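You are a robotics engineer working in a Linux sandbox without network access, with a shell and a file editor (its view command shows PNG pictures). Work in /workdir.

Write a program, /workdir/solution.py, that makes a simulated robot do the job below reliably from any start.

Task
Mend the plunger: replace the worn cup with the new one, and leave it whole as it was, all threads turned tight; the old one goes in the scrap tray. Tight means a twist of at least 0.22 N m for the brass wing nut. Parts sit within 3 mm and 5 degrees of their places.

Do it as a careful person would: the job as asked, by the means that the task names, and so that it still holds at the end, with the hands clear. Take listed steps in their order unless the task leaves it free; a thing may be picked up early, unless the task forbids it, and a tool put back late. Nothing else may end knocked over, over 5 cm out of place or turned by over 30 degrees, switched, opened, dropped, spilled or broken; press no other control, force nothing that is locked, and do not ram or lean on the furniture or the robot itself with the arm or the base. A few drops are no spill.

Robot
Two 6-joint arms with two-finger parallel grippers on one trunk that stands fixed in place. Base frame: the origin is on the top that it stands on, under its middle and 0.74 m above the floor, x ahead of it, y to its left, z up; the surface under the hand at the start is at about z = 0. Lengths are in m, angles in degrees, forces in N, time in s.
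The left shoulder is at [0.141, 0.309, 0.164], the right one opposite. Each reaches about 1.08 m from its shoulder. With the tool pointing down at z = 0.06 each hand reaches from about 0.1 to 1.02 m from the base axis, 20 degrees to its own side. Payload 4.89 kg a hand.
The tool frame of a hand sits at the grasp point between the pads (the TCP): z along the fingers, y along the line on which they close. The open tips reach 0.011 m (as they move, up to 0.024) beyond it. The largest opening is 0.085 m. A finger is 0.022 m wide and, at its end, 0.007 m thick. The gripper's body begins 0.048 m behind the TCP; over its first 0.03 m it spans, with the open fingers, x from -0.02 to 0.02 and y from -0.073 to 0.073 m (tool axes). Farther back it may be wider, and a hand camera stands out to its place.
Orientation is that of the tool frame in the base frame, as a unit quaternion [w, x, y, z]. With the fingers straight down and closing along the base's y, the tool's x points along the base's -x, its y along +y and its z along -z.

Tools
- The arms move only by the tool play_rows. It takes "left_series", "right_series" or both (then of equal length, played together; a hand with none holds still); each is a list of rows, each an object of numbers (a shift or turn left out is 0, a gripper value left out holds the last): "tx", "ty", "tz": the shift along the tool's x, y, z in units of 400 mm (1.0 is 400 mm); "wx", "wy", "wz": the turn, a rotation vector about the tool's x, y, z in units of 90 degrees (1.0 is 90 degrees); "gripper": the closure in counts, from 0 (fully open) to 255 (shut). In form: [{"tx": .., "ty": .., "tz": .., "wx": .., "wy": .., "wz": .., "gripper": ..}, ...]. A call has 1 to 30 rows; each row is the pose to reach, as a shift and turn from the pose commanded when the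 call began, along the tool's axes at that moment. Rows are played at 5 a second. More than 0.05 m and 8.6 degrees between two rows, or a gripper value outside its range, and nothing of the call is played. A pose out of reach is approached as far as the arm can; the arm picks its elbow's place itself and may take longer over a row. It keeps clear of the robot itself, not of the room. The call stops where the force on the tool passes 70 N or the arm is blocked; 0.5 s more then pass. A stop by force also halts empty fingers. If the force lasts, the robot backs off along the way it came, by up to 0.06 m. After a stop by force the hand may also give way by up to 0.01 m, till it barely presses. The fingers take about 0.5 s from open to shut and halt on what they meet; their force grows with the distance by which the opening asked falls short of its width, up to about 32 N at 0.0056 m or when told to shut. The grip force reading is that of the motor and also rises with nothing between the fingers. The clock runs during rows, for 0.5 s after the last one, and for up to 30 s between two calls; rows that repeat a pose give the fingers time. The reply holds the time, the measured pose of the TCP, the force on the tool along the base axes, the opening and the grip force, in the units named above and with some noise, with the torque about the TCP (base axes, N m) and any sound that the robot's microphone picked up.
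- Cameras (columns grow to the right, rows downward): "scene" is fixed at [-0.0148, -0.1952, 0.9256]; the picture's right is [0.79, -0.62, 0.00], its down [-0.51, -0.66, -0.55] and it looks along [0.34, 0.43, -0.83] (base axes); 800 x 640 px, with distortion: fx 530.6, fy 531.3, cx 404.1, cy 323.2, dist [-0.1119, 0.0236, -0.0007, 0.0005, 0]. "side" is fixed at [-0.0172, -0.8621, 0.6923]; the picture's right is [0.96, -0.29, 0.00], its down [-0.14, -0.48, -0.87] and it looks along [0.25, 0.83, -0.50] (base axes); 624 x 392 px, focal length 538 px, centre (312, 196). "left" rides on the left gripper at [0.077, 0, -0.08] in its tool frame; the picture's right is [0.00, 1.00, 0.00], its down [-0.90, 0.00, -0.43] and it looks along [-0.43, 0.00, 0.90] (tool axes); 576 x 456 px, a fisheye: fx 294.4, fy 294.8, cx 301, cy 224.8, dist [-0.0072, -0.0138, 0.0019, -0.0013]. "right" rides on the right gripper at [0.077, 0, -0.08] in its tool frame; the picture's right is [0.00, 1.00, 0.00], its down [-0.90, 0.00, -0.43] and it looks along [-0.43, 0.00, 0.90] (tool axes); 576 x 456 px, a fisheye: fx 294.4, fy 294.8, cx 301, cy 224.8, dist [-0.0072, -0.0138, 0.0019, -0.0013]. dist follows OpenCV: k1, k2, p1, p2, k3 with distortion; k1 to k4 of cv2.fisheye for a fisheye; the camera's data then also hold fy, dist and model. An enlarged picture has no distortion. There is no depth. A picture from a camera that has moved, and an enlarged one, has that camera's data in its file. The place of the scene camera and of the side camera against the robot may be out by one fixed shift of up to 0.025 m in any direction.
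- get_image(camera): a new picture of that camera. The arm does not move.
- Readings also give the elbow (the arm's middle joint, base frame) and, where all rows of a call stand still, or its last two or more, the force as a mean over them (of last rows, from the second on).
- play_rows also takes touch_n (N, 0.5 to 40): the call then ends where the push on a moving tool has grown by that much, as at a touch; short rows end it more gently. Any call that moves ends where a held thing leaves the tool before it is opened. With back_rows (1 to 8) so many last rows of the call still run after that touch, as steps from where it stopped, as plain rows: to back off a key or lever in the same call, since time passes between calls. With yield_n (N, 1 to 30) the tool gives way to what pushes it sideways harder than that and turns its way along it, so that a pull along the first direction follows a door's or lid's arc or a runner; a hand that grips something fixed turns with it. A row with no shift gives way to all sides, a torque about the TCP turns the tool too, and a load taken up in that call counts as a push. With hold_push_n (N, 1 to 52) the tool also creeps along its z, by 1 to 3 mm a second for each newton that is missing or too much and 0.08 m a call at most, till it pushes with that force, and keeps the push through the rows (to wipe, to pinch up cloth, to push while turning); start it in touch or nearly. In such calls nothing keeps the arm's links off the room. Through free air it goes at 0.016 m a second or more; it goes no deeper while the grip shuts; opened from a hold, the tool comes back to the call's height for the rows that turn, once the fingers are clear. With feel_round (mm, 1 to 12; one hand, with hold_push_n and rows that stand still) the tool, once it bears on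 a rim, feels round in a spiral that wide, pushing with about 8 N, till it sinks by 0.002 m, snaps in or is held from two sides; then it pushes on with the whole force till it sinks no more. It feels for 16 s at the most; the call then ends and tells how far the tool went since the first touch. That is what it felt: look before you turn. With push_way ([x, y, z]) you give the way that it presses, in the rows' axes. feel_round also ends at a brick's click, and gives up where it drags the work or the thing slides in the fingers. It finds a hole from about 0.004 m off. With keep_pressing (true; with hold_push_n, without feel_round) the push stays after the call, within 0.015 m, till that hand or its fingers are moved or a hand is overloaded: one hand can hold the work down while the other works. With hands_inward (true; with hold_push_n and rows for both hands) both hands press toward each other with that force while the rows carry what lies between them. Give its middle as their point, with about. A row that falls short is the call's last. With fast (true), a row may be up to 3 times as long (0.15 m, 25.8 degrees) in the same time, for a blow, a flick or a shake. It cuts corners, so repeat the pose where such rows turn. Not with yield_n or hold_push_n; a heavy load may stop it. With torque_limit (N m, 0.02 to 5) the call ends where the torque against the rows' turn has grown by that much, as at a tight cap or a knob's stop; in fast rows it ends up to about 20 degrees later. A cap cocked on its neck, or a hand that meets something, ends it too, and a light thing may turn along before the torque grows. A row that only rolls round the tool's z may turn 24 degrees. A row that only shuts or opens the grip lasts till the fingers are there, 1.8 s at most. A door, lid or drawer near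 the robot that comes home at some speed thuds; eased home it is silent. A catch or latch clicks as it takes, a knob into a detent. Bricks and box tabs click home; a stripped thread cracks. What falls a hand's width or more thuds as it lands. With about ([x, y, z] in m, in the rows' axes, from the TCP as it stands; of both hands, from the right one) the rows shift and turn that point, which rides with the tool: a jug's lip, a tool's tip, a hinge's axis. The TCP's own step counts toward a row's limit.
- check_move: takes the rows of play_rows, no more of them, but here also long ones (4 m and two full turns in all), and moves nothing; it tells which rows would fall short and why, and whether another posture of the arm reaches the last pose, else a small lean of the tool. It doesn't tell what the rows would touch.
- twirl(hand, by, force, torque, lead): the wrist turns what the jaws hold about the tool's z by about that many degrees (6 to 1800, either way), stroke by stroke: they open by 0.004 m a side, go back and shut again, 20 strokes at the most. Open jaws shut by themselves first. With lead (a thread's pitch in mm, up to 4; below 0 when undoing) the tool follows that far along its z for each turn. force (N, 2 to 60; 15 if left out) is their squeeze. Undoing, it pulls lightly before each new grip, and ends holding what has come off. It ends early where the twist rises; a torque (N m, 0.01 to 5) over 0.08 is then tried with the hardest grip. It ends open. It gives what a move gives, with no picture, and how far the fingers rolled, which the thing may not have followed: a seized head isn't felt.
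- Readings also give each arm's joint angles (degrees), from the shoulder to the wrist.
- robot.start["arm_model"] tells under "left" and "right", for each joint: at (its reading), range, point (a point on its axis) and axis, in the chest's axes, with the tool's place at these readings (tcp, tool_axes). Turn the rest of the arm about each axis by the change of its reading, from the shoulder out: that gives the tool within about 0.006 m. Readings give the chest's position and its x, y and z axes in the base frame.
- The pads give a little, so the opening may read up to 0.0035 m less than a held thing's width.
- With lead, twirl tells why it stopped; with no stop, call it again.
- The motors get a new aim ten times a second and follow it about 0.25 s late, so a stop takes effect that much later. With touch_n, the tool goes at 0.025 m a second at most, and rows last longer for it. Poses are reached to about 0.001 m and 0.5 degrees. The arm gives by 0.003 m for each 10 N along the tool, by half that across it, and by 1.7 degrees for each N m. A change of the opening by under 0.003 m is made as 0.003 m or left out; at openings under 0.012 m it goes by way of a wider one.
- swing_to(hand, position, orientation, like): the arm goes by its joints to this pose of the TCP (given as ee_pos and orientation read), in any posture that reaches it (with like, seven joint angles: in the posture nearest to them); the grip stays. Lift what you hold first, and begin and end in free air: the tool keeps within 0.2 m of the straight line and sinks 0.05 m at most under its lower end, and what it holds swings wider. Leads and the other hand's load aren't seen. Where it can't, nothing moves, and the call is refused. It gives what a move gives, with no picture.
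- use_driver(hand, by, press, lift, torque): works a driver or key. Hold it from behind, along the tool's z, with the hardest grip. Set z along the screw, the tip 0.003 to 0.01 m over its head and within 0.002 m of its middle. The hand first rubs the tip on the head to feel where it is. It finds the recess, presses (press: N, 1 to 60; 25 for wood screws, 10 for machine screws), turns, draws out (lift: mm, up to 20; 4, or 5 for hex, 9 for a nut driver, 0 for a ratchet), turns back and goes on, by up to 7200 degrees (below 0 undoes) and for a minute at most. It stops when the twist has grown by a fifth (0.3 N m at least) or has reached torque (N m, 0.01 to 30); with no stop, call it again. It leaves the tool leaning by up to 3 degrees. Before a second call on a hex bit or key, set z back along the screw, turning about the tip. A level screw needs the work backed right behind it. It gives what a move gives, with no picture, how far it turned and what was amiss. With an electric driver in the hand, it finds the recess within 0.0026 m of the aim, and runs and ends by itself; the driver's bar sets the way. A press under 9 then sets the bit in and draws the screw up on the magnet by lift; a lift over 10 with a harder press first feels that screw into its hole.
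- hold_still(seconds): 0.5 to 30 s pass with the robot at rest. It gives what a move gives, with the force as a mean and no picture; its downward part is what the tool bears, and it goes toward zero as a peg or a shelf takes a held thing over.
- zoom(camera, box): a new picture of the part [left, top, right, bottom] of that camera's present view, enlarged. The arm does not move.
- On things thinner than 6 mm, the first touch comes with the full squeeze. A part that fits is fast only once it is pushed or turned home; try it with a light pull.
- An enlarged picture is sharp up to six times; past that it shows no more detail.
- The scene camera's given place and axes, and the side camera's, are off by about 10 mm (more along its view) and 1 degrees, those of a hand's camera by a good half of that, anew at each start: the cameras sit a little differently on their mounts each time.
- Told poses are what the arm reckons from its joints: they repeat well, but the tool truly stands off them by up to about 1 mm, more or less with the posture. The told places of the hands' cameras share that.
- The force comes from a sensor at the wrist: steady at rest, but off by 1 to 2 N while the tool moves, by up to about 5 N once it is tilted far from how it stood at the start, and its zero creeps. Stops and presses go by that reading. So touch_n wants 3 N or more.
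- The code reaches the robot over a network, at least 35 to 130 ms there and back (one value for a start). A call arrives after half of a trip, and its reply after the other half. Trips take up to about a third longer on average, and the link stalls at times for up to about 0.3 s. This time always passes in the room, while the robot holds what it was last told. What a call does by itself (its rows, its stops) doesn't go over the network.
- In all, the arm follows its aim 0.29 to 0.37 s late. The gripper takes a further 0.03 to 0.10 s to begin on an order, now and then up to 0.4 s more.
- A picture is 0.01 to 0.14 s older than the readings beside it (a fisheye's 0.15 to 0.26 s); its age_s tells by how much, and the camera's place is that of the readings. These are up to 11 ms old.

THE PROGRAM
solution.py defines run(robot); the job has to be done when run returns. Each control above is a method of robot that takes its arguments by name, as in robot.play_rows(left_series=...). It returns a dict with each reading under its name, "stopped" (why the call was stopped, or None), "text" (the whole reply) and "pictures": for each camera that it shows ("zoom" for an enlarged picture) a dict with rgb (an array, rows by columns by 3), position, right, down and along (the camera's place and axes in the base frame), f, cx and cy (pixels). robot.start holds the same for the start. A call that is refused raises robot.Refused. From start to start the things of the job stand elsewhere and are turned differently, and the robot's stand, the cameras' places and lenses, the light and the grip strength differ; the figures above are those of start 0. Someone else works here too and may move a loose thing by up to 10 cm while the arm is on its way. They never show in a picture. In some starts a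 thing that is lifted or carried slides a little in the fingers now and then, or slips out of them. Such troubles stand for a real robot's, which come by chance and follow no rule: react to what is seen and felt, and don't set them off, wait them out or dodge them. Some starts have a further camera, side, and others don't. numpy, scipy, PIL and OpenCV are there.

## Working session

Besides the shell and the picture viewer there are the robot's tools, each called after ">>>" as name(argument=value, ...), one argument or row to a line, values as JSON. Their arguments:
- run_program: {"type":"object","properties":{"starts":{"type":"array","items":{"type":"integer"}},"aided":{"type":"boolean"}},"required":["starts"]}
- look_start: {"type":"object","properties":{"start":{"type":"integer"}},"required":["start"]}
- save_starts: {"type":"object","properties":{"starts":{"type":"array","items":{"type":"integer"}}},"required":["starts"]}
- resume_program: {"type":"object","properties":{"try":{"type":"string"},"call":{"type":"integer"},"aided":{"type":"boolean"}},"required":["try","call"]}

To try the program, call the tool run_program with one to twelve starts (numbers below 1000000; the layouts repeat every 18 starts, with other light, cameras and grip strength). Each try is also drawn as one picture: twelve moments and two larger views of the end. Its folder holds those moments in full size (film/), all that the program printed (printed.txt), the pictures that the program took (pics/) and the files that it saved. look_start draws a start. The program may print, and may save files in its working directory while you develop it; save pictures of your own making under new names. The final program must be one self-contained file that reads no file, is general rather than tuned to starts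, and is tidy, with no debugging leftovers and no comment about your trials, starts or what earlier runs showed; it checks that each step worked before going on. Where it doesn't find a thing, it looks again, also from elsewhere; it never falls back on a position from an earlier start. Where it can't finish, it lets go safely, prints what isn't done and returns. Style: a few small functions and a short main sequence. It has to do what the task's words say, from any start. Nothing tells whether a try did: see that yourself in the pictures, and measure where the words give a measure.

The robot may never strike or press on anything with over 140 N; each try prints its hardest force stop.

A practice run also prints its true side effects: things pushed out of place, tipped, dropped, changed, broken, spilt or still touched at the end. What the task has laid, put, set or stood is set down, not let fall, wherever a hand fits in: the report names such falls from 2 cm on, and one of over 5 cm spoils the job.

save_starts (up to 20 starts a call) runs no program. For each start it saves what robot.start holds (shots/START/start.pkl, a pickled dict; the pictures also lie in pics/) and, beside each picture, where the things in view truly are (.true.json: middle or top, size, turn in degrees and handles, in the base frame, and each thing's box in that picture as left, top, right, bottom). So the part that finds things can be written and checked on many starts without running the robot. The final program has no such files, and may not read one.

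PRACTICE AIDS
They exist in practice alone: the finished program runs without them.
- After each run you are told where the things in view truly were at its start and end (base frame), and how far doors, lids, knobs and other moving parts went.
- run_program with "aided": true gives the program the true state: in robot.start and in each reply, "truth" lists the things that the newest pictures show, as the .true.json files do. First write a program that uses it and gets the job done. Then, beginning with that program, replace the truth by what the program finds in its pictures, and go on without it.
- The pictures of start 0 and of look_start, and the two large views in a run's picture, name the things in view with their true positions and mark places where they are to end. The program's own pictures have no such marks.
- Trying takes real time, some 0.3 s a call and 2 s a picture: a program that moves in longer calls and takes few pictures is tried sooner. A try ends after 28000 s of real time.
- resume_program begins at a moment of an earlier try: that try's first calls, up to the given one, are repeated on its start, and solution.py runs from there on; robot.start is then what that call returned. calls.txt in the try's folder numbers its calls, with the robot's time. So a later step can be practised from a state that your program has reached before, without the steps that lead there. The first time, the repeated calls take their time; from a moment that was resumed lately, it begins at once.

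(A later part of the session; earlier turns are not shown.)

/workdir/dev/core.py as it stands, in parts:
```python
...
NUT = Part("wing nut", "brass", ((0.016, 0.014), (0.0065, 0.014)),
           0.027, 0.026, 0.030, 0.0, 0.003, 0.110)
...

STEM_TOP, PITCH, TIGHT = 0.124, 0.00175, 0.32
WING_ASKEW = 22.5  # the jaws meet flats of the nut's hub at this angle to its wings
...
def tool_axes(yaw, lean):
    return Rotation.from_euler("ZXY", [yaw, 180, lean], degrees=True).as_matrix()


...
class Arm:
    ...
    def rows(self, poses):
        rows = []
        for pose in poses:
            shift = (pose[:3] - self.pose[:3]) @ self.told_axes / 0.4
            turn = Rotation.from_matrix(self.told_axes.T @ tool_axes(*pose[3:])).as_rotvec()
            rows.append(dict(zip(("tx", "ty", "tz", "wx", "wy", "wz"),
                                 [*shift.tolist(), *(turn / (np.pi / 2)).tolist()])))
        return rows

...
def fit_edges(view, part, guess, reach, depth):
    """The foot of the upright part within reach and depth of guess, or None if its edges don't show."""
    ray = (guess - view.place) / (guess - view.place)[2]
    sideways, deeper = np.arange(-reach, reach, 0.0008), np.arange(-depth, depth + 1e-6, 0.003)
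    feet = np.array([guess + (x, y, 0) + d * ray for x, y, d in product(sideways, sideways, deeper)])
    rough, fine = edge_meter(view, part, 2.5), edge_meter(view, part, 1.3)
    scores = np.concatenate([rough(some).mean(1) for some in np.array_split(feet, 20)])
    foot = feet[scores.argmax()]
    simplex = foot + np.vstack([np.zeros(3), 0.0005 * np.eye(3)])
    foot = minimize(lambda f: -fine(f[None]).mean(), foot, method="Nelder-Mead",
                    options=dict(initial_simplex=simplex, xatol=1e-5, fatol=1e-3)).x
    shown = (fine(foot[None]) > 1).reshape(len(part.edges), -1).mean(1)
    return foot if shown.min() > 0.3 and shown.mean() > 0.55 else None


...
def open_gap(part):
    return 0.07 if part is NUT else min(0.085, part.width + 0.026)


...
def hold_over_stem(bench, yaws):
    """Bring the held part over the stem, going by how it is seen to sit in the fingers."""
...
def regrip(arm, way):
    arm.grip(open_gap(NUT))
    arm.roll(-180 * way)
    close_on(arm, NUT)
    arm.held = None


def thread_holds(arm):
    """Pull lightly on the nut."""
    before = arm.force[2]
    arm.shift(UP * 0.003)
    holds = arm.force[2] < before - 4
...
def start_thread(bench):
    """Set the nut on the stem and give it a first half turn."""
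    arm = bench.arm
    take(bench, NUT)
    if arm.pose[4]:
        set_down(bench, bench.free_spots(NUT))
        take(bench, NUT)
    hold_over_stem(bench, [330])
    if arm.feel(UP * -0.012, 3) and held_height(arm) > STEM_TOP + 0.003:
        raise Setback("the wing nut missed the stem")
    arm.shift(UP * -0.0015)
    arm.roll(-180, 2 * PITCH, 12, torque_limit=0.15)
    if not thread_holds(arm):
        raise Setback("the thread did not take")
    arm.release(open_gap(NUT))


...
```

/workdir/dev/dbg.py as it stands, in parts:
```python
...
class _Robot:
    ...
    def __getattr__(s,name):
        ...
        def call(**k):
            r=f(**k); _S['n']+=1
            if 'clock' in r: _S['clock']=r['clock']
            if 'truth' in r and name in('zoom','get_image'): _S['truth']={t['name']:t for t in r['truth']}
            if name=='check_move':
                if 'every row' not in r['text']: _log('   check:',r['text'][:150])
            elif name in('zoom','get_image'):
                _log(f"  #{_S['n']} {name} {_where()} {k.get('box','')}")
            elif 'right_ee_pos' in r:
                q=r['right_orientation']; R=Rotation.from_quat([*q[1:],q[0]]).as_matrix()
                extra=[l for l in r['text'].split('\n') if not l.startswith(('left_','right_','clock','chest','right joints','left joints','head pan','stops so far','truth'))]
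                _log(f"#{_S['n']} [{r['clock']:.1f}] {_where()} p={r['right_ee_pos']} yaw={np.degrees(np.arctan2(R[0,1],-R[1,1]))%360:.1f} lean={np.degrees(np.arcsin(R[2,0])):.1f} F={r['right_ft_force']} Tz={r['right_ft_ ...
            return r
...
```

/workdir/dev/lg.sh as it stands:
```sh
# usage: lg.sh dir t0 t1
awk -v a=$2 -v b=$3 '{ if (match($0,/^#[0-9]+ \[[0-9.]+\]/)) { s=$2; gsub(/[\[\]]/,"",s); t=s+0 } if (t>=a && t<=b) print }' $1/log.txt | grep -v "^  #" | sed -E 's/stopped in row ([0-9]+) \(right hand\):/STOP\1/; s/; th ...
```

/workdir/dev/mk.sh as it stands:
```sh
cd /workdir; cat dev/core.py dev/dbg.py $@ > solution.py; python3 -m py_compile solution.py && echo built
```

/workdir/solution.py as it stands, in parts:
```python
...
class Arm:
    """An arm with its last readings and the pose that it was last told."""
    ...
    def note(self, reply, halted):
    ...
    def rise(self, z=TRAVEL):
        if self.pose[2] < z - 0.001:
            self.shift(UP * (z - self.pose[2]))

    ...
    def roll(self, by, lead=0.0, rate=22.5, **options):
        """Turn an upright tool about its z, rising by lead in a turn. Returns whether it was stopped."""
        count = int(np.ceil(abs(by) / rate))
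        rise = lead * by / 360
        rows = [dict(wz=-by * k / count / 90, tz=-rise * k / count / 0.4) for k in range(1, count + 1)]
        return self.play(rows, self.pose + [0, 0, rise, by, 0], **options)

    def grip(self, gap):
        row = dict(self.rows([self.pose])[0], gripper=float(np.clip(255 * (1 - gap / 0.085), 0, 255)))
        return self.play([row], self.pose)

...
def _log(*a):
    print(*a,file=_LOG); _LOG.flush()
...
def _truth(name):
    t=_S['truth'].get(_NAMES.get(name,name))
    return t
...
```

```bash
cd /workdir && sed -n 750,860p dev/core.py; cat dev/vis.py dev/mont.py; ls runs/010_start100; ls shots/0 shots/0/pics; cat shots/0/pics/000_scene.true.json | head -120
```

```text
    raise Setback("the wing nut does not get tight")


# ---------------------------------------------------------------- the job

def lay_aside(bench, part):
    if part is NUT and bench.arm.held is not NUT and NUT not in bench.lying and bench.on_stem(NUT) is not None:
        unscrew(bench)
    take(bench, part)
    set_down(bench, bench.free_spots(part))


def scrap(bench, part):
    take(bench, part)
    bench.find_tray()
    set_down(bench, [bench.tray])
    bench.find_tray()
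    if not bench.in_tray(bench.find(part)):
        raise Setback(f"the {part.name} is not in the tray")


def thread_on(bench, part):
    """Slide the part down the stem to its seat."""
    arm = bench.arm
    take(bench, part)
    hold_over_stem(bench, YAWS)
    arm.feel(UP * (part.seat - 0.004 - held_height(arm)), 6)
    if held_height(arm) > part.seat + 0.004:
        raise Setback(f"the {part.name} does not go down the stem")
    arm.release(part.width + 0.016)
    foot = bench.on_stem(part)
    if foot is None or abs(foot[2] - part.seat) > 0.003:
        raise Setback(f"the {part.name} is not on its seat")


def persist(bench, aim, step, *parts):
    """Do a step, and after a setback get clear and do it again."""
    arm = bench.arm
    for _ in range(5):
        try:
            return step(bench, *parts)
        except Setback as trouble:
            print(f"{aim}: {trouble}")
        try:
            if not arm.held and arm.gap < 0.065:
                arm.grip(0.07)
            arm.rise()
        except Setback as trouble:
            print(f"{aim}: {trouble}")
    raise Unfinished(aim)


def run(robot):
    park_left_arm(robot)
    bench = Bench(Arm(robot, "right"))
    try:
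        persist(bench, "finding the things", Bench.survey)
        for part in (NUT, RING, FOLLOWER):
            persist(bench, f"taking off the {part.name}", lay_aside, part)
        persist(bench, "scrapping the worn cup", scrap, WORN_CUP)
        for part in (NEW_CUP, FOLLOWER, RING):
            persist(bench, f"putting on the {part.name}", thread_on, part)
        persist(bench, "starting the wing nut", start_thread)
        persist(bench, "screwing the wing nut down", run_down)
        persist(bench, "tightening the wing nut", tighten)
        print("The plunger is mended.")
    except Unfinished as aim:
        print(f"Not done: {aim}, and what comes after it.")
    bench.arm.rise(0.3)
import cv2, json, glob, re, numpy as np
from scipy.optimize import minimize, least_squares
from scipy.spatial.transform import Rotation
np.set_printoptions(precision=4, suppress=True, linewidth=200)
def load(f):
    d=json.load(open(f[:-4]+'.json')); d['rgb']=cv2.imread(f)[:,:,::-1].copy(); return d
class View:
    def __init__(self, picture, mount=np.zeros(6)):
        told = np.column_stack([picture[k] for k in ("right", "down", "along")])
        self.rgb = np.asarray(picture["rgb"], np.float32)
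        self.axes = told @ Rotation.from_rotvec(mount[3:]).as_matrix()
        self.place = np.array(picture["position"]) + told @ mount[:3]
        self.focal = np.array([picture["f"], picture.get("fy", picture["f"])])
        self.centre = np.array([picture["cx"], picture["cy"]])
        self.dist = picture.get("dist")
    def pixels(self, points):
        q = (np.asarray(points) - self.place) @ self.axes
        if self.dist is None:
            return q[..., :2] / q[..., 2:] * self.focal + self.centre
        r = np.linalg.norm(q[..., :2], axis=-1, keepdims=True) + 1e-9
        t = np.arctan2(r, q[..., 2:])
        return q[..., :2] / r * t * np.polyval([*self.dist[::-1], 1], t * t) * self.focal + self.centre
    def rays(self, pixels):
        xy = (np.asarray(pixels, float) - self.centre) / self.focal
        if self.dist is not None:
            t = seen = np.linalg.norm(xy, axis=-1, keepdims=True) + 1e-9
            for _ in range(6):
                t = seen / np.polyval([*self.dist[::-1], 1], t * t)
            xy = xy / seen * np.tan(np.minimum(t, 1.5))
        d = np.concatenate([xy, np.ones_like(xy[..., :1])], axis=-1) @ self.axes.T
        return d / np.linalg.norm(d, axis=-1, keepdims=True)
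def sample(image, uv):
    flat = uv.reshape(-1, uv.shape[-2], 2).astype(np.float32)
    return cv2.remap(image, flat, None, cv2.INTER_LINEAR).reshape(*uv.shape[:-1], -1)
def gradients(view, blur):
    smooth = cv2.GaussianBlur(np.log(view.rgb + 30), (0, 0), blur)
    gx, gy = cv2.Sobel(smooth, -1, 1, 0), cv2.Sobel(smooth, -1, 0, 1)
    noise = 2.5*np.median(np.sqrt((gx**2 + gy**2).sum(2)))
    return gx / noise, gy / noise
def outline(circles, tilt=(0,0), n=48):
    a = np.linspace(0, 2*np.pi, n, endpoint=False)
    ring = np.column_stack([np.cos(a), np.sin(a), 0*a]); tang=np.column_stack([-np.sin(a), np.cos(a), 0*a])
    R = Rotation.from_rotvec([*tilt, 0]).as_matrix()
    return np.vstack([r*ring + [0,0,h] for r,h in circles]) @ R.T, np.vstack([tang]*len(circles)) @ R.T
def contrast(view, grads, circles, feet, tilt=(0,0)):
    pts, tang = outline(circles, tilt)
    pts = np.asarray(feet)[..., None, :] + pts
    uv = view.pixels(pts)
    t = view.pixels(pts + 1e-4*tang) - uv
    t /= np.linalg.norm(t, axis=-1, keepdims=True)
    gx, gy = sample(grads[0], uv), sample(grads[1], uv)
    across = ((gx*t[...,1:] - gy*t[...,:1])**2).sum(-1)
    along = ((gx*t[...,:1] + gy*t[...,1:])**2).sum(-1)
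    return np.log((1+across)/(1+4*along))
def draw(view,circles,foot,tilt=(0,0),col=(0,255,0),img=None):
    if img is None: img=np.ascontiguousarray(view.rgb[:,:,::-1].astype(np.uint8))
    for u in view.pixels(outline(circles,tilt)[0]+foot): cv2.circle(img,(int(round(u[0]*8)),int(round(u[1]*8))),8,col,-1,cv2.LINE_AA,3)
    return img
def grid(centre, reach, step):
    ax=[c+np.arange(-r, r+1e-9, s) if r else [c] for c,r,s in zip(centre,reach,step)]
    return np.stack(np.meshgrid(*ax,indexing='ij'),-1).reshape(-1,3)
def nm(f,n,size=0.5):
    r=minimize(f,np.zeros(n),method='Nelder-Mead',options=dict(initial_simplex=np.vstack([np.zeros(n),np.eye(n)*size]),xatol=0.01,fatol=1e-3,maxfev=4000))
    return r.x,-r.fun
def fit(v,C,P,reach,step=(0.0008,0.0008,0.003)):
    g=gradients(v,2.5)
    G=grid(P,reach,step)
    s=np.concatenate([contrast(v,g,C,G[i:i+2000]).mean(-1) for i in range(0,len(G),2000)])
    p=G[s.argmax()]
    g=gradients(v,1.3)
    x,s=nm(lambda x:-contrast(v,g,C,p+x*1e-3).mean(),3)
    return p+x*1e-3,s,g
def calibrate(sights,z):
    def misfit(x):
        out=[]
        for pic,q in sights:
            v=View(pic,x[:6]); e=(np.array([*x[6:],z])-v.place)@v.axes-q
            u=q/np.linalg.norm(q); out.append((e-0.7*u*(e@u))/0.0002)
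        return np.concatenate([*out,x[:3]/0.008,x[3:6]/0.01])
    r=least_squares(misfit,np.zeros(8),x_scale=0.01,loss='soft_l1')
    return r.x[:6],r.x[6:],r.fun[:-6]*0.2
import sys, cv2, numpy as np
def mont(files,out,cols=3,w=None):
    ims=[cv2.imread(f) if isinstance(f,str) else f for f in files]
    w=w or ims[0].shape[1]; h=int(ims[0].shape[0]*w/ims[0].shape[1])
    res=[]
    for f,i in zip(files,ims):
        i=cv2.resize(i,(w,h),interpolation=cv2.INTER_AREA)
        if isinstance(f,str): cv2.putText(i,f.split('/')[-1][:-4],(5,15),0,0.5,(0,255,0),1)
        res.append(i)
    while len(res)%cols: res.append(np.zeros_like(res[0]))
    cv2.imwrite(out,np.vstack([np.hstack(res[i:i+cols]) for i in range(0,len(res),cols)]))
if __name__=='__main__':
    mont(sys.argv[4:],sys.argv[1],int(sys.argv[2]),int(sys.argv[3]))
calls.txt
film
film.png
log.txt
pics
printed.txt
solution.py
shots/0:
pics
start.pkl

shots/0/pics:
000_left.json
000_left.png
000_left.true.json
000_right.json
000_right.png
000_right.true.json
000_scene.json
000_scene.png
000_scene.true.json
000_side.json
000_side.png
000_side.true.json
{"time_s": 0.0, "things": [{"name": "new cup", "centre": [0.36, 0.194, 0.009], "size": [0.057, 0.057, 0.017], "yaw": 0.0, "tilt": 0, "foot_top_z": [0.0, 0.017], "box": [404, 335, 433, 363]}, {"name": "brass follower", "centre": [0.27, 0.15, 0.084], "size": [0.045, 0.045, 0.028], "yaw": -90.0, "tilt": 0, "foot_top_z": [0.07, 0.098], "box": [385, 374, 410, 384]}, {"name": "red valve ring", "centre": [0.27, 0.15, 0.104], "size": [0.05, 0.05, 0.012], "yaw": -90.0, "tilt": 0, "foot_top_z": [0.098, 0.11], "box": [383, 352, 411, 380]}, {"name": "brass wing nut", "centre": [0.27, 0.15, 0.123], "size": [0.054, 0.032, 0.026], "yaw": -90.0, "tilt": 0, "foot_top_z": [0.11, 0.136], "box":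 [386, 346, 408, 373]}, {"name": "worn cup", "centre": [0.27, 0.15, 0.075], "size": [0.057, 0.057, 0.017], "yaw": -90.0, "tilt": 0, "foot_top_z": [0.066, 0.083], "box": [382, 366, 413, 388]}, {"name": "scrap", "top": [0.26, -0.065, 0.004], "size": [0.144, 0.104], "yaw": -90.0}, {"name": "leaflet", "centre": [0.565, 0.336, 0.133], "size": [0.42, 0.193, 0.265], "yaw": -82.0, "tilt": 0, "foot_top_z": [0.0, 0.265], "box": [353, 112, 547, 339]}, {"name": "scrap tray", "centre": [0.26, -0.065, 0.015], "size": [0.15, 0.11, 0.03], "yaw": -90.0, "tilt": 0, "foot_top_z": [0.0, 0.03], "box": [420, 426, 522, 530]}]}
```

View /workdir/start0/pics/000_scene.png

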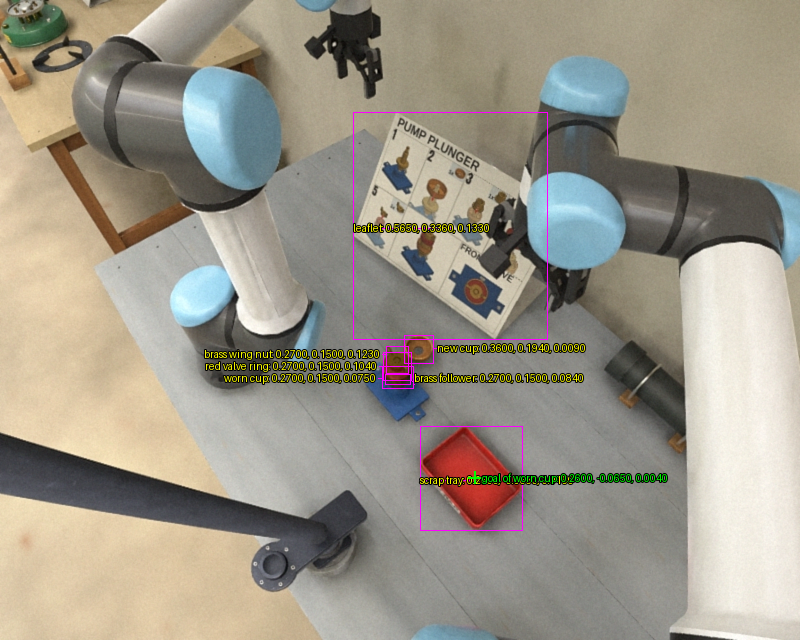

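```bash
cd /workdir && cat runs/010_start100/printed.txt; bash dev/lg.sh runs/010_start100 430 600 200 | tail -60; tail -30 runs/010_start100/calls.txt
```

```text
[533] The plunger is mended.
#310 [432.1] run_down/roll p=[0.2702,0.1002,0.1444] yaw=148.4 F=[2.4,0.4,-0.6] Tz=0.06 w=0.0295 
#311 [433.9] regrip/grip p=[0.2694,0.0999,0.1442] yaw=148.7 F=[-1.0,-0.6,-0.4] Tz=0.04 w=0.07 
#312 [436.3] regrip/roll p=[0.2693,0.0999,0.144] yaw=328.9 F=[0.8,-0.5,-0.9] Tz=0.03 w=0.07 
#313 [438.3] close_on/grip p=[0.2696,0.1004,0.1445] yaw=328.8 F=[-0.4,3.4,1.1] Tz=0.0 w=0.0295 
#314 [440.6] run_down/roll p=[0.2699,0.1,0.1438] yaw=148.8 F=[2.1,0.3,2.0] Tz=0.06 w=0.0295 
#315 [441.8] regrip/grip p=[0.2694,0.0998,0.1434] yaw=148.7 F=[0.4,-0.4,-0.8] Tz=0.03 w=0.07 
#316 [444.2] regrip/roll p=[0.2695,0.1,0.1432] yaw=328.9 F=[-1.0,-0.6,-0.2] Tz=0.02 w=0.07 
#317 [445.4] close_on/grip p=[0.2698,0.1003,0.1436] yaw=328.8 F=[0.3,1.4,0.7] Tz=0.03 w=0.0295 
#318 [447.8] run_down/roll p=[0.2699,0.1004,0.1427] yaw=148.6 F=[-0.3,0.0,-0.9] Tz=0.06 w=0.0295 
#319 [449.2] regrip/grip p=[0.2699,0.1002,0.1425] yaw=148.6 F=[-0.7,-0.3,-1.0] Tz=0.03 w=0.07 
#320 [451.6] regrip/roll p=[0.2698,0.1003,0.1423] yaw=328.8 F=[-0.6,-0.9,-0.9] Tz=0.03 w=0.07 
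#321 [452.9] close_on/grip p=[0.2698,0.1003,0.1424] yaw=328.7 F=[-0.7,-0.8,-0.4] Tz=0.02 w=0.0295 
#322 [455.3] run_down/roll p=[0.2699,0.1003,0.1417] yaw=148.6 F=[0.6,-0.2,-0.3] Tz=0.07 w=0.0295 
#323 [456.7] regrip/grip p=[0.2699,0.1003,0.1417] yaw=148.6 F=[0.0,-0.5,-0.3] Tz=0.03 w=0.07 
#324 [459.1] regrip/roll p=[0.2698,0.1004,0.1414] yaw=328.8 F=[0.1,0.2,-0.5] Tz=0.04 w=0.07 
#325 [461.1] close_on/grip p=[0.2698,0.1005,0.1418] yaw=328.7 F=[0.2,0.1,-0.4] Tz=0.02 w=0.0295 
#326 [463.5] run_down/roll p=[0.27,0.1002,0.1408] yaw=148.6 F=[-0.1,-0.5,-0.4] Tz=0.08 w=0.0295 
#327 [464.9] regrip/grip p=[0.27,0.1002,0.1407] yaw=148.5 F=[-0.5,-0.2,-0.6] Tz=0.04 w=0.07 
#328 [467.2] regrip/roll p=[0.2699,0.1003,0.1405] yaw=328.7 F=[-0.6,0.1,-0.9] Tz=0.03 w=0.07 
#329 [468.6] close_on/grip p=[0.2699,0.1003,0.1407] yaw=328.7 F=[-0.3,-0.5,0.0] Tz=0.03 w=0.0295 
#330 [471.0] run_down/roll p=[0.2698,0.1005,0.1398] yaw=148.7 F=[2.5,0.6,0.0] Tz=0.07 w=0.0295 
#331 [472.4] regrip/grip p=[0.2698,0.1005,0.1398] yaw=148.7 F=[-0.6,0.0,-0.2] Tz=0.03 w=0.0704 
#332 [474.7] regrip/roll p=[0.2697,0.1004,0.1395] yaw=328.7 F=[-0.1,-0.7,-0.5] Tz=0.03 w=0.0704 
#333 [476.1] close_on/grip p=[0.2697,0.1005,0.1399] yaw=328.7 F=[0.0,-0.6,0.9] Tz=0.02 w=0.0295 
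#334 [478.5] run_down/roll p=[0.2699,0.1003,0.1391] yaw=148.6 F=[-1.3,0.6,-0.3] Tz=0.05 w=0.0295 
#335 [479.9] regrip/grip p=[0.2698,0.1003,0.139] yaw=148.5 F=[-1.3,-0.2,0.1] Tz=0.02 w=0.07 
#336 [482.2] regrip/roll p=[0.2697,0.1003,0.1388] yaw=328.7 F=[0.7,-0.3,-0.5] Tz=0.03 w=0.07 
#337 [484.3] close_on/grip p=[0.2697,0.1003,0.1389] yaw=328.7 F=[0.7,0.8,-0.5] Tz=0.07 w=0.0295 
#338 [491.3] run_down/roll p=[0.2699,0.1,0.1378] yaw=148.8 F=[3.2,1.7,-0.1] Tz=0.07 w=0.0295 
#339 [493.1] regrip/grip p=[0.2694,0.0998,0.1375] yaw=148.7 F=[0.3,-0.5,0.3] Tz=0.03 w=0.07 
#340 [495.5] regrip/roll p=[0.2693,0.0999,0.1373] yaw=328.8 F=[-0.2,0.0,-0.6] Tz=0.03 w=0.0704 
#341 [496.6] close_on/grip p=[0.2693,0.1006,0.1387] yaw=328.8 F=[0.9,1.8,1.0] Tz=0.06 w=0.0295 
#342 [503.4] run_down/roll p=[0.2701,0.1002,0.1378] yaw=148.9 F=[2.6,0.2,2.5] Tz=0.14 w=0.0295 
#343 [504.6] regrip/grip p=[0.2695,0.0995,0.1372] yaw=148.8 F=[-0.6,-0.1,-0.5] Tz=0.03 w=0.07 
#344 [507.0] regrip/roll p=[0.2694,0.0997,0.137] yaw=328.8 F=[0.2,0.2,-1.3] Tz=0.03 w=0.07 
#345 [509.0] close_on/grip p=[0.2697,0.1004,0.1374] yaw=328.8 F=[-0.2,0.4,-0.9] Tz=0.04 w=0.0295 
#346 [510.1] run_down/roll p=[0.2697,0.1004,0.1374] yaw=322.2 F=[0.0,0.6,-0.4] Tz=-0.17 w=0.0295 STOP3 the torque grew by the amount asked
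#347 [511.7] run_down/grip p=[0.2697,0.1004,0.1373] yaw=322.7 F=[0.3,-0.2,-0.3] Tz=0.03 w=0.0704 
#348 [513.3] shift/move p=[0.2696,0.1,0.2002] yaw=322.7 F=[0.3,0.1,-0.8] Tz=0.01 w=0.0704 
   FIT wing nut guess=[0.269  0.1004 0.116 ] -> [0.2693 0.1001 0.1102] shown=[0.85 1.  ] TRUE [0.27 0.1  0.11] tilt=0 yaw=120.0 err=[-0.7  0.1  0.2]
   WINGS -61.0 true 120.0
#350 [514.5] grasp/grip p=[0.2697,0.1,0.2002] yaw=322.7 F=[0.1,-0.4,-0.9] Tz=0.01 w=0.0704 
#352 [516.0] travel/move p=[0.2696,0.1,0.2001] yaw=322.1 F=[0.1,0.1,-1.5] Tz=0.01 w=0.0704 
#353 [517.4] grasp/move p=[0.2696,0.0999,0.1815] yaw=322.1 F=[0.1,0.3,0.5] Tz=0.03 w=0.0704 
   FIT wing nut guess=[0.2693 0.1001 0.1102] -> [0.2691 0.1005 0.1098] shown=[0.85 1.  ] TRUE [0.27 0.1  0.11] tilt=0 yaw=120.0 err=[-0.9  0.5 -0.2]
#355 [520.5] grasp/feel p=[0.2689,0.1002,0.1362] yaw=322.1 F=[-0.1,0.0,-0.2] Tz=0.04 w=0.0704 
   FIT wing nut guess=[0.2691 0.1005 0.1098] -> [0.2684 0.1007 0.11  ] shown=[0.81 1.  ] TRUE [0.27 0.1  0.11] tilt=0 yaw=120.0 err=[-1.6  0.7 -0. ]
#357 [521.8] grasp/feel p=[0.2687,0.1012,0.1363] yaw=322.1 F=[0.0,0.1,-0.7] Tz=0.04 w=0.0704 
#358 [523.8] close_on/grip p=[0.2687,0.1013,0.1363] yaw=322.1 F=[1.6,2.1,-0.9] Tz=0.04 w=0.0295 
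#359 [525.6] tighten/grip p=[0.2686,0.1012,0.1362] yaw=322.1 F=[0.0,0.3,-0.9] Tz=0.03 w=0.07 
#360 [527.0] tighten/grip p=[0.2687,0.1013,0.1363] yaw=322.1 F=[0.0,0.4,-0.6] Tz=0.01 w=0.0295 
#361 [528.0] tighten/roll p=[0.2687,0.1013,0.1363] yaw=321.0 F=[-1.4,-1.0,0.6] Tz=0.25 w=0.0295 
#362 [528.9] tighten/roll p=[0.2687,0.1013,0.1363] yaw=319.7 F=[1.0,1.1,-0.6] Tz=0.3 w=0.0295 
#363 [529.9] tighten/roll p=[0.2687,0.1014,0.1363] yaw=318.9 F=[-0.7,-1.7,1.3] Tz=0.3 w=0.0295 
#364 [530.9] tighten/roll p=[0.2687,0.1014,0.1363] yaw=318.7 F=[1.2,1.3,-0.6] Tz=0.22 w=0.0295 
#365 [531.8] tighten/roll p=[0.2688,0.1014,0.1363] yaw=317.1 F=[-0.7,-2.1,1.8] Tz=0.37 w=0.0295 
#366 [533.0] tighten/grip p=[0.2687,0.1014,0.1361] yaw=316.6 F=[-0.2,-0.4,-0.5] Tz=0.04 w=0.07 
## The plunger is mended.
#367 [535.0] shift/move p=[0.2683,0.1015,0.2998] yaw=316.6 F=[-0.5,-0.3,-0.3] Tz=0.01 w=0.07 
338 491.3 s play_rows
339 493.1 s play_rows
340 495.5 s play_rows
341 496.6 s play_rows
342 503.4 s play_rows
343 504.6 s play_rows
344 507.0 s play_rows
345 509.0 s play_rows
346 510.1 s play_rows
347 511.7 s play_rows
348 513.3 s play_rows
349 513.5 s zoom
350 514.5 s play_rows
351 514.7 s check_move
352 516.0 s play_rows
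353 517.4 s play_rows
354 517.6 s zoom
355 520.5 s play_rows
356 520.6 s zoom
357 521.8 s play_rows
358 523.8 s play_rows
359 525.6 s play_rows
360 527.0 s play_rows
361 528.0 s play_rows
362 528.9 s play_rows
363 529.9 s play_rows
364 530.9 s play_rows
365 531.8 s play_rows
366 533.0 s play_rows
367 535.0 s play_rows
```

View /workdir/runs/010_start100/film.png

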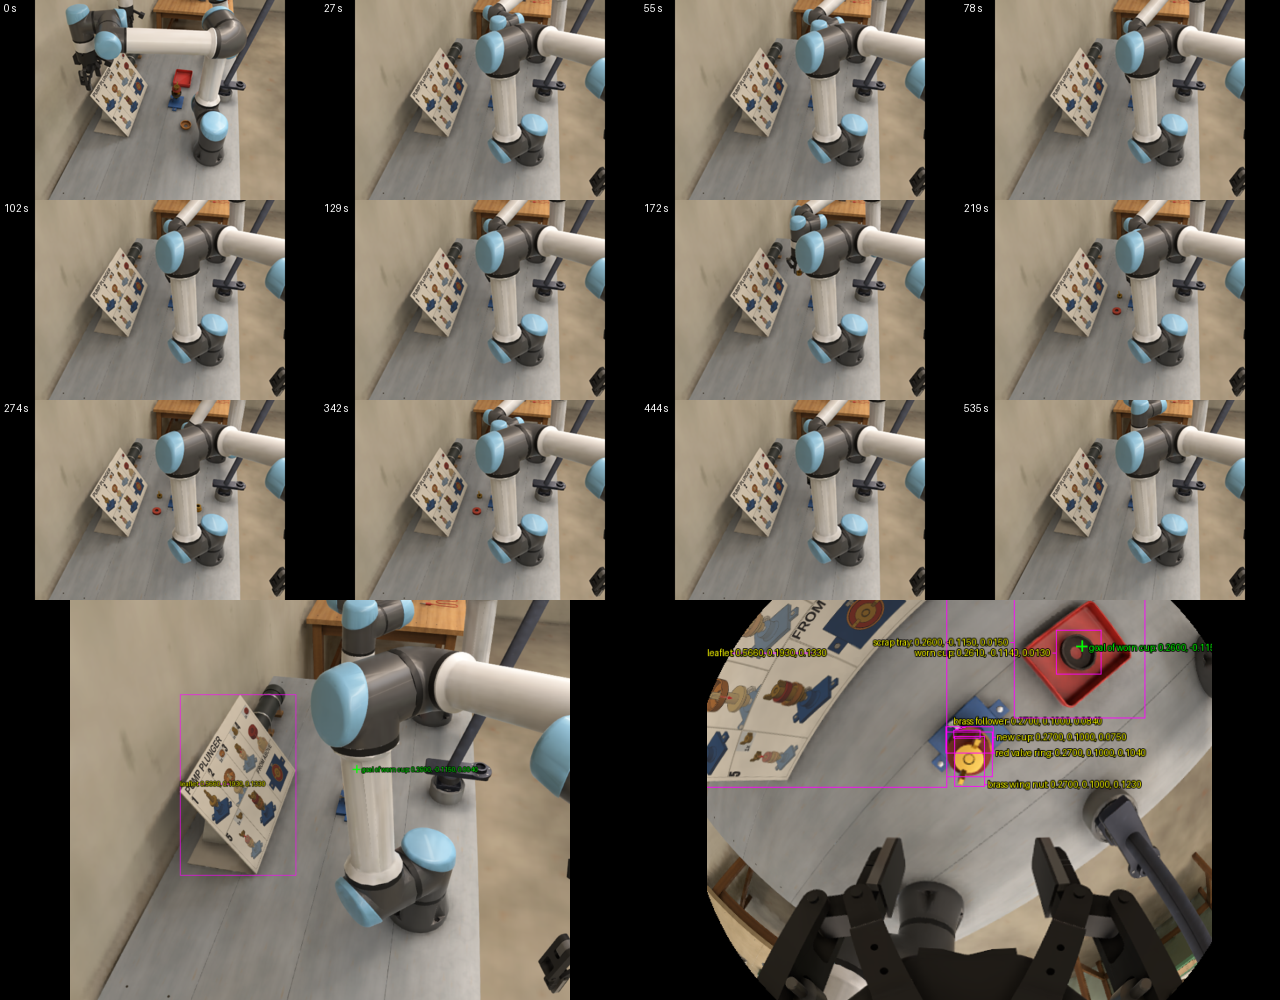

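```bash
cd /workdir && cp solution.py dev/solution_010.py && cat > dev/x_tight.py <<'EOF'

def _run(robot):
    arm = Arm(robot, "right")
    arm.pose[3] = 322.1
    out=[]
    for k in range(70):
        arm.roll(-1.0)
        a=float(arm.torque[2])
        r=robot.hold_still(seconds=0.5); arm.note(r, False)
        b=float(arm.torque[2])
        r=robot.hold_still(seconds=1.0); arm.note(r, False)
        c=float(arm.torque[2])
        y=np.degrees(np.arctan2(arm.axes[0, 1], -arm.axes[1, 1]))%360
        robot.zoom(camera="right", box=[200,200,400,400]) if k%3==0 else None
        t=_truth('wing nut')
        _log('T',k,round(arm.pose[3],1),round(y,1),a,b,c,arm.gap,t and t['yaw'],t and t['foot_top_z'])
        if c>1.5: break
    arm.grip(0.07); arm.rise()
EOF
bash dev/mk.sh dev/x_tight.py
```

```text
built
```

>>> resume_program(
  try="010_start100",
  call=360,
  aided=true,
)

```text
start 100: the program ran to its end; ended at 797 s after 236 calls; force stops 0; side effects: none; picture: runs/011_start100/film.png
truly, at the start (base frame, m): new cup middle [0.191, 0.271, 0.009], turned -137.0 degrees; brass follower middle [0.27, 0.1, 0.084], turned -90.0 degrees; red valve ring middle [0.27, 0.1, 0.104], turned -90.0 degrees; brass wing nut middle [0.27, 0.1, 0.123], turned -90.0 degrees; worn cup middle [0.27, 0.1, 0.075], turned -90.0 degrees; scrap top [0.26, -0.115, 0.004], turned -90.0 degrees; leaflet middle [0.566, 0.193, 0.133], turned -90.0 degrees
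truly, at the end (base frame, m): new cup middle [0.27, 0.1, 0.074], turned -137.0 degrees; brass follower middle [0.27, 0.1, 0.084], turned -105.0 degrees; red valve ring middle [0.27, 0.1, 0.104], turned -91.0 degrees; brass wing nut middle [0.27, 0.1, 0.123], turned 100.0 degrees; worn cup middle [0.261, -0.114, 0.013], turned -31.0 degrees; scrap top [0.26, -0.115, 0.004], turned -90.0 degrees; scrap tray middle [0.26, -0.115, 0.015], turned -90.0 degrees; leaflet middle [0.566, 0.193, 0.133], turned -90.0 degrees
```

```bash
cd /workdir && grep "^T" runs/011_start100/log.txt; grep -i -E "crack|sound|heard" runs/011_start100/log.txt | head
```

```text
T 0 321.1 321.4 0.26 0.21 0.17 0.0295 119.0 [0.11, 0.136]
T 1 320.1 320.5 0.25 0.12 0.12 0.0295 119.0 [0.11, 0.136]
T 2 319.1 319.5 0.28 0.23 0.12 0.0295 119.0 [0.11, 0.136]
T 3 318.1 318.2 0.31 0.2 0.14 0.0295 116.0 [0.11, 0.136]
T 4 317.1 317.4 0.31 0.27 0.18 0.0295 116.0 [0.11, 0.136]
T 5 316.1 316.3 0.35 0.26 0.17 0.0295 116.0 [0.11, 0.136]
T 6 315.1 315.6 0.38 0.33 0.27 0.0295 114.0 [0.11, 0.136]
T 7 314.1 314.4 0.44 0.27 0.22 0.0295 114.0 [0.11, 0.136]
T 8 313.1 313.7 0.38 0.36 0.17 0.0295 114.0 [0.11, 0.136]
T 9 312.1 312.5 0.46 0.27 0.18 0.0295 111.0 [0.11, 0.136]
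T 10 311.1 311.3 0.55 0.33 0.29 0.0295 111.0 [0.11, 0.136]
T 11 310.1 310.9 0.57 0.24 0.24 0.0295 111.0 [0.11, 0.136]
T 12 309.1 309.7 0.48 0.56 0.49 0.0295 109.0 [0.11, 0.136]
T 13 308.1 308.8 0.67 0.53 0.33 0.03 109.0 [0.11, 0.136]
T 14 307.1 307.9 0.74 0.39 0.52 0.03 109.0 [0.11, 0.136]
T 15 306.1 307.0 0.66 0.44 0.5 0.03 107.0 [0.11, 0.136]
T 16 305.1 306.1 0.66 0.61 0.48 0.03 107.0 [0.11, 0.136]
T 17 304.1 304.8 0.73 0.58 0.48 0.03 107.0 [0.11, 0.136]
T 18 303.1 303.9 0.69 0.54 0.35 0.03 105.0 [0.11, 0.136]
T 19 302.1 302.9 0.71 0.61 0.5 0.0304 105.0 [0.11, 0.136]
T 20 301.1 301.8 0.7 0.49 0.45 0.0304 105.0 [0.11, 0.136]
T 21 300.1 301.1 0.7 0.52 0.48 0.0304 104.0 [0.11, 0.136]
T 22 299.1 299.7 0.64 0.59 0.46 0.0308 104.0 [0.11, 0.136]
T 23 298.1 298.7 0.62 0.46 0.49 0.0308 104.0 [0.11, 0.136]
T 24 297.1 297.7 0.59 0.42 0.28 0.0308 103.0 [0.11, 0.136]
T 25 296.1 296.8 0.52 0.45 0.19 0.0308 103.0 [0.11, 0.136]
T 26 295.1 295.8 0.56 0.37 0.46 0.0312 103.0 [0.11, 0.136]
T 27 294.1 294.7 0.55 0.53 0.43 0.0312 102.0 [0.11, 0.136]
T 28 293.1 293.7 0.53 0.39 0.37 0.0312 102.0 [0.11, 0.136]
T 29 292.1 292.7 0.49 0.33 0.25 0.0312 102.0 [0.11, 0.136]
T 30 291.1 291.6 0.53 0.3 0.28 0.0316 102.0 [0.11, 0.136]
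T 31 290.1 290.6 0.52 0.5 0.36 0.0316 102.0 [0.11, 0.136]
T 32 289.1 289.4 0.46 0.45 0.2 0.0316 102.0 [0.11, 0.136]
T 33 288.1 288.7 0.46 0.29 0.31 0.0316 101.0 [0.11, 0.136]
T 34 287.1 287.5 0.47 0.25 0.29 0.0316 101.0 [0.11, 0.136]
T 35 286.1 286.3 0.43 0.29 0.24 0.0316 101.0 [0.11, 0.136]
T 36 285.1 285.6 0.4 0.23 0.09 0.0321 101.0 [0.11, 0.136]
T 37 284.1 284.3 0.39 0.2 0.05 0.0321 101.0 [0.11, 0.136]
T 38 283.1 283.4 0.38 0.2 0.29 0.0321 101.0 [0.11, 0.136]
T 39 282.1 282.5 0.36 0.15 0.11 0.0321 101.0 [0.11, 0.136]
T 40 281.1 281.3 0.32 0.32 0.02 0.0321 101.0 [0.11, 0.136]
T 41 280.1 280.4 0.31 0.14 0.18 0.0321 101.0 [0.11, 0.136]
T 42 279.1 279.5 0.26 0.2 0.1 0.0321 101.0 [0.11, 0.136]
T 43 278.1 278.3 0.24 0.21 0.12 0.0321 101.0 [0.11, 0.136]
T 44 277.1 277.3 0.26 0.24 -0.01 0.0321 101.0 [0.11, 0.136]
T 45 276.1 276.3 0.21 0.05 -0.02 0.0321 101.0 [0.11, 0.136]
T 46 275.1 275.2 0.21 0.06 -0.05 0.0316 101.0 [0.11, 0.136]
T 47 274.1 274.1 0.17 0.04 -0.07 0.0316 101.0 [0.11, 0.136]
T 48 273.1 272.9 0.19 0.05 -0.08 0.0316 101.0 [0.11, 0.136]
T 49 272.1 272.3 0.13 0.01 -0.12 0.0316 101.0 [0.11, 0.136]
T 50 271.1 271.0 0.15 0.0 -0.01 0.0316 101.0 [0.11, 0.136]
T 51 270.1 269.8 0.08 -0.05 0.01 0.0312 101.0 [0.11, 0.136]
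T 52 269.1 268.8 0.1 -0.13 -0.11 0.0312 101.0 [0.11, 0.136]
T 53 268.1 267.9 0.04 0.05 -0.07 0.0312 101.0 [0.11, 0.136]
T 54 267.1 267.1 0.03 0.04 -0.12 0.0308 101.0 [0.11, 0.136]
T 55 266.1 265.7 0.03 -0.03 -0.19 0.0308 101.0 [0.11, 0.136]
T 56 265.1 264.8 -0.04 -0.08 -0.29 0.0304 101.0 [0.11, 0.136]
T 57 264.1 263.8 -0.03 -0.29 -0.14 0.0304 101.0 [0.11, 0.136]
T 58 263.1 262.7 -0.09 -0.14 -0.15 0.03 101.0 [0.11, 0.136]
T 59 262.1 261.7 -0.1 -0.22 -0.27 0.03 101.0 [0.11, 0.136]
T 60 261.1 260.8 -0.11 -0.29 -0.21 0.0295 102.0 [0.11, 0.136]
T 61 260.1 260.1 0.14 0.11 0.04 0.0295 102.0 [0.11, 0.136]
T 62 259.1 259.3 0.35 0.28 0.07 0.0295 102.0 [0.11, 0.136]
T 63 258.1 258.7 0.46 0.46 0.16 0.0295 102.0 [0.11, 0.136]
T 64 257.1 257.8 0.64 0.57 0.28 0.0295 102.0 [0.11, 0.136]
T 65 256.1 256.9 0.64 0.6 0.46 0.03 102.0 [0.11, 0.136]
T 66 255.1 256.0 0.71 0.45 0.29 0.03 101.0 [0.11, 0.136]
T 67 254.1 254.6 0.71 0.4 0.43 0.03 101.0 [0.11, 0.136]
T 68 253.1 253.9 0.66 0.46 0.49 0.0304 101.0 [0.11, 0.136]
T 69 252.1 252.9 0.6 0.37 0.34 0.0304 100.0 [0.11, 0.136]
```

```bash
cd /workdir && python3 - <<'EOF'
s=open('dev/core.py').read()
s=s.replace('''        rows = []
        for pose in poses:
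            shift = (pose[:3] - self.pose[:3]) @ self.told_axes / 0.4
            turn = Rotation.from_matrix(self.told_axes.T @ tool_axes(*pose[3:])).as_rotvec()
''','''        rows, turn = [], np.zeros(3)
        for pose in poses:
            shift = (pose[:3] - self.pose[:3]) @ self.told_axes / 0.4
            short = Rotation.from_matrix(self.told_axes.T @ tool_axes(*pose[3:])).as_rotvec()
            long = short * (1 - 2 * np.pi / max(np.linalg.norm(short), 1e-9))
            turn = short if np.linalg.norm(short - turn) <= np.linalg.norm(long - turn) else long
''')
s=s.replace("shown.min() > 0.3 and shown.mean() > 0.55","shown.min() > 0.22 and shown.mean() > 0.52")
s=s.replace("0.124, 0.00175, 0.32","0.124, 0.00175, 0.35")
s=s.replace('''    arm.grip(open_gap(NUT))
    zero = arm.torque[2]
    arm.grip(0)
    for _ in range(90):
        twist = arm.torque[2] - zero
        if twist > TIGHT:
            arm.grip(open_gap(NUT))
            return
        arm.roll(-0.5 if twist > 0.24 else -1.5)
''','''    arm.grip(open_gap(NUT))
    zero, twists = arm.torque[2], [0.0]
    arm.grip(0)
    for _ in range(90):
        arm.roll(-1.0 if twists[-1] > 0.1 else -2.0)
        twists.append(arm.torque[2] - zero)
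        if min(twists[-2:]) > TIGHT:
            arm.grip(open_gap(NUT))
            return
''')
s=s.replace("hold_over_stem(bench, [330])","hold_over_stem(bench, [330, 315, 345, 300])")
open('dev/core.py','w').write(s)
d=open('dev/dbg.py').read()
d=d.replace("w={r['right_gripper_width']} ","w={r['right_gripper_width']} g={r['right_gripper_force']} ")
open('dev/dbg.py','w').write(d)
EOF
bash dev/mk.sh
```

```text
built
```

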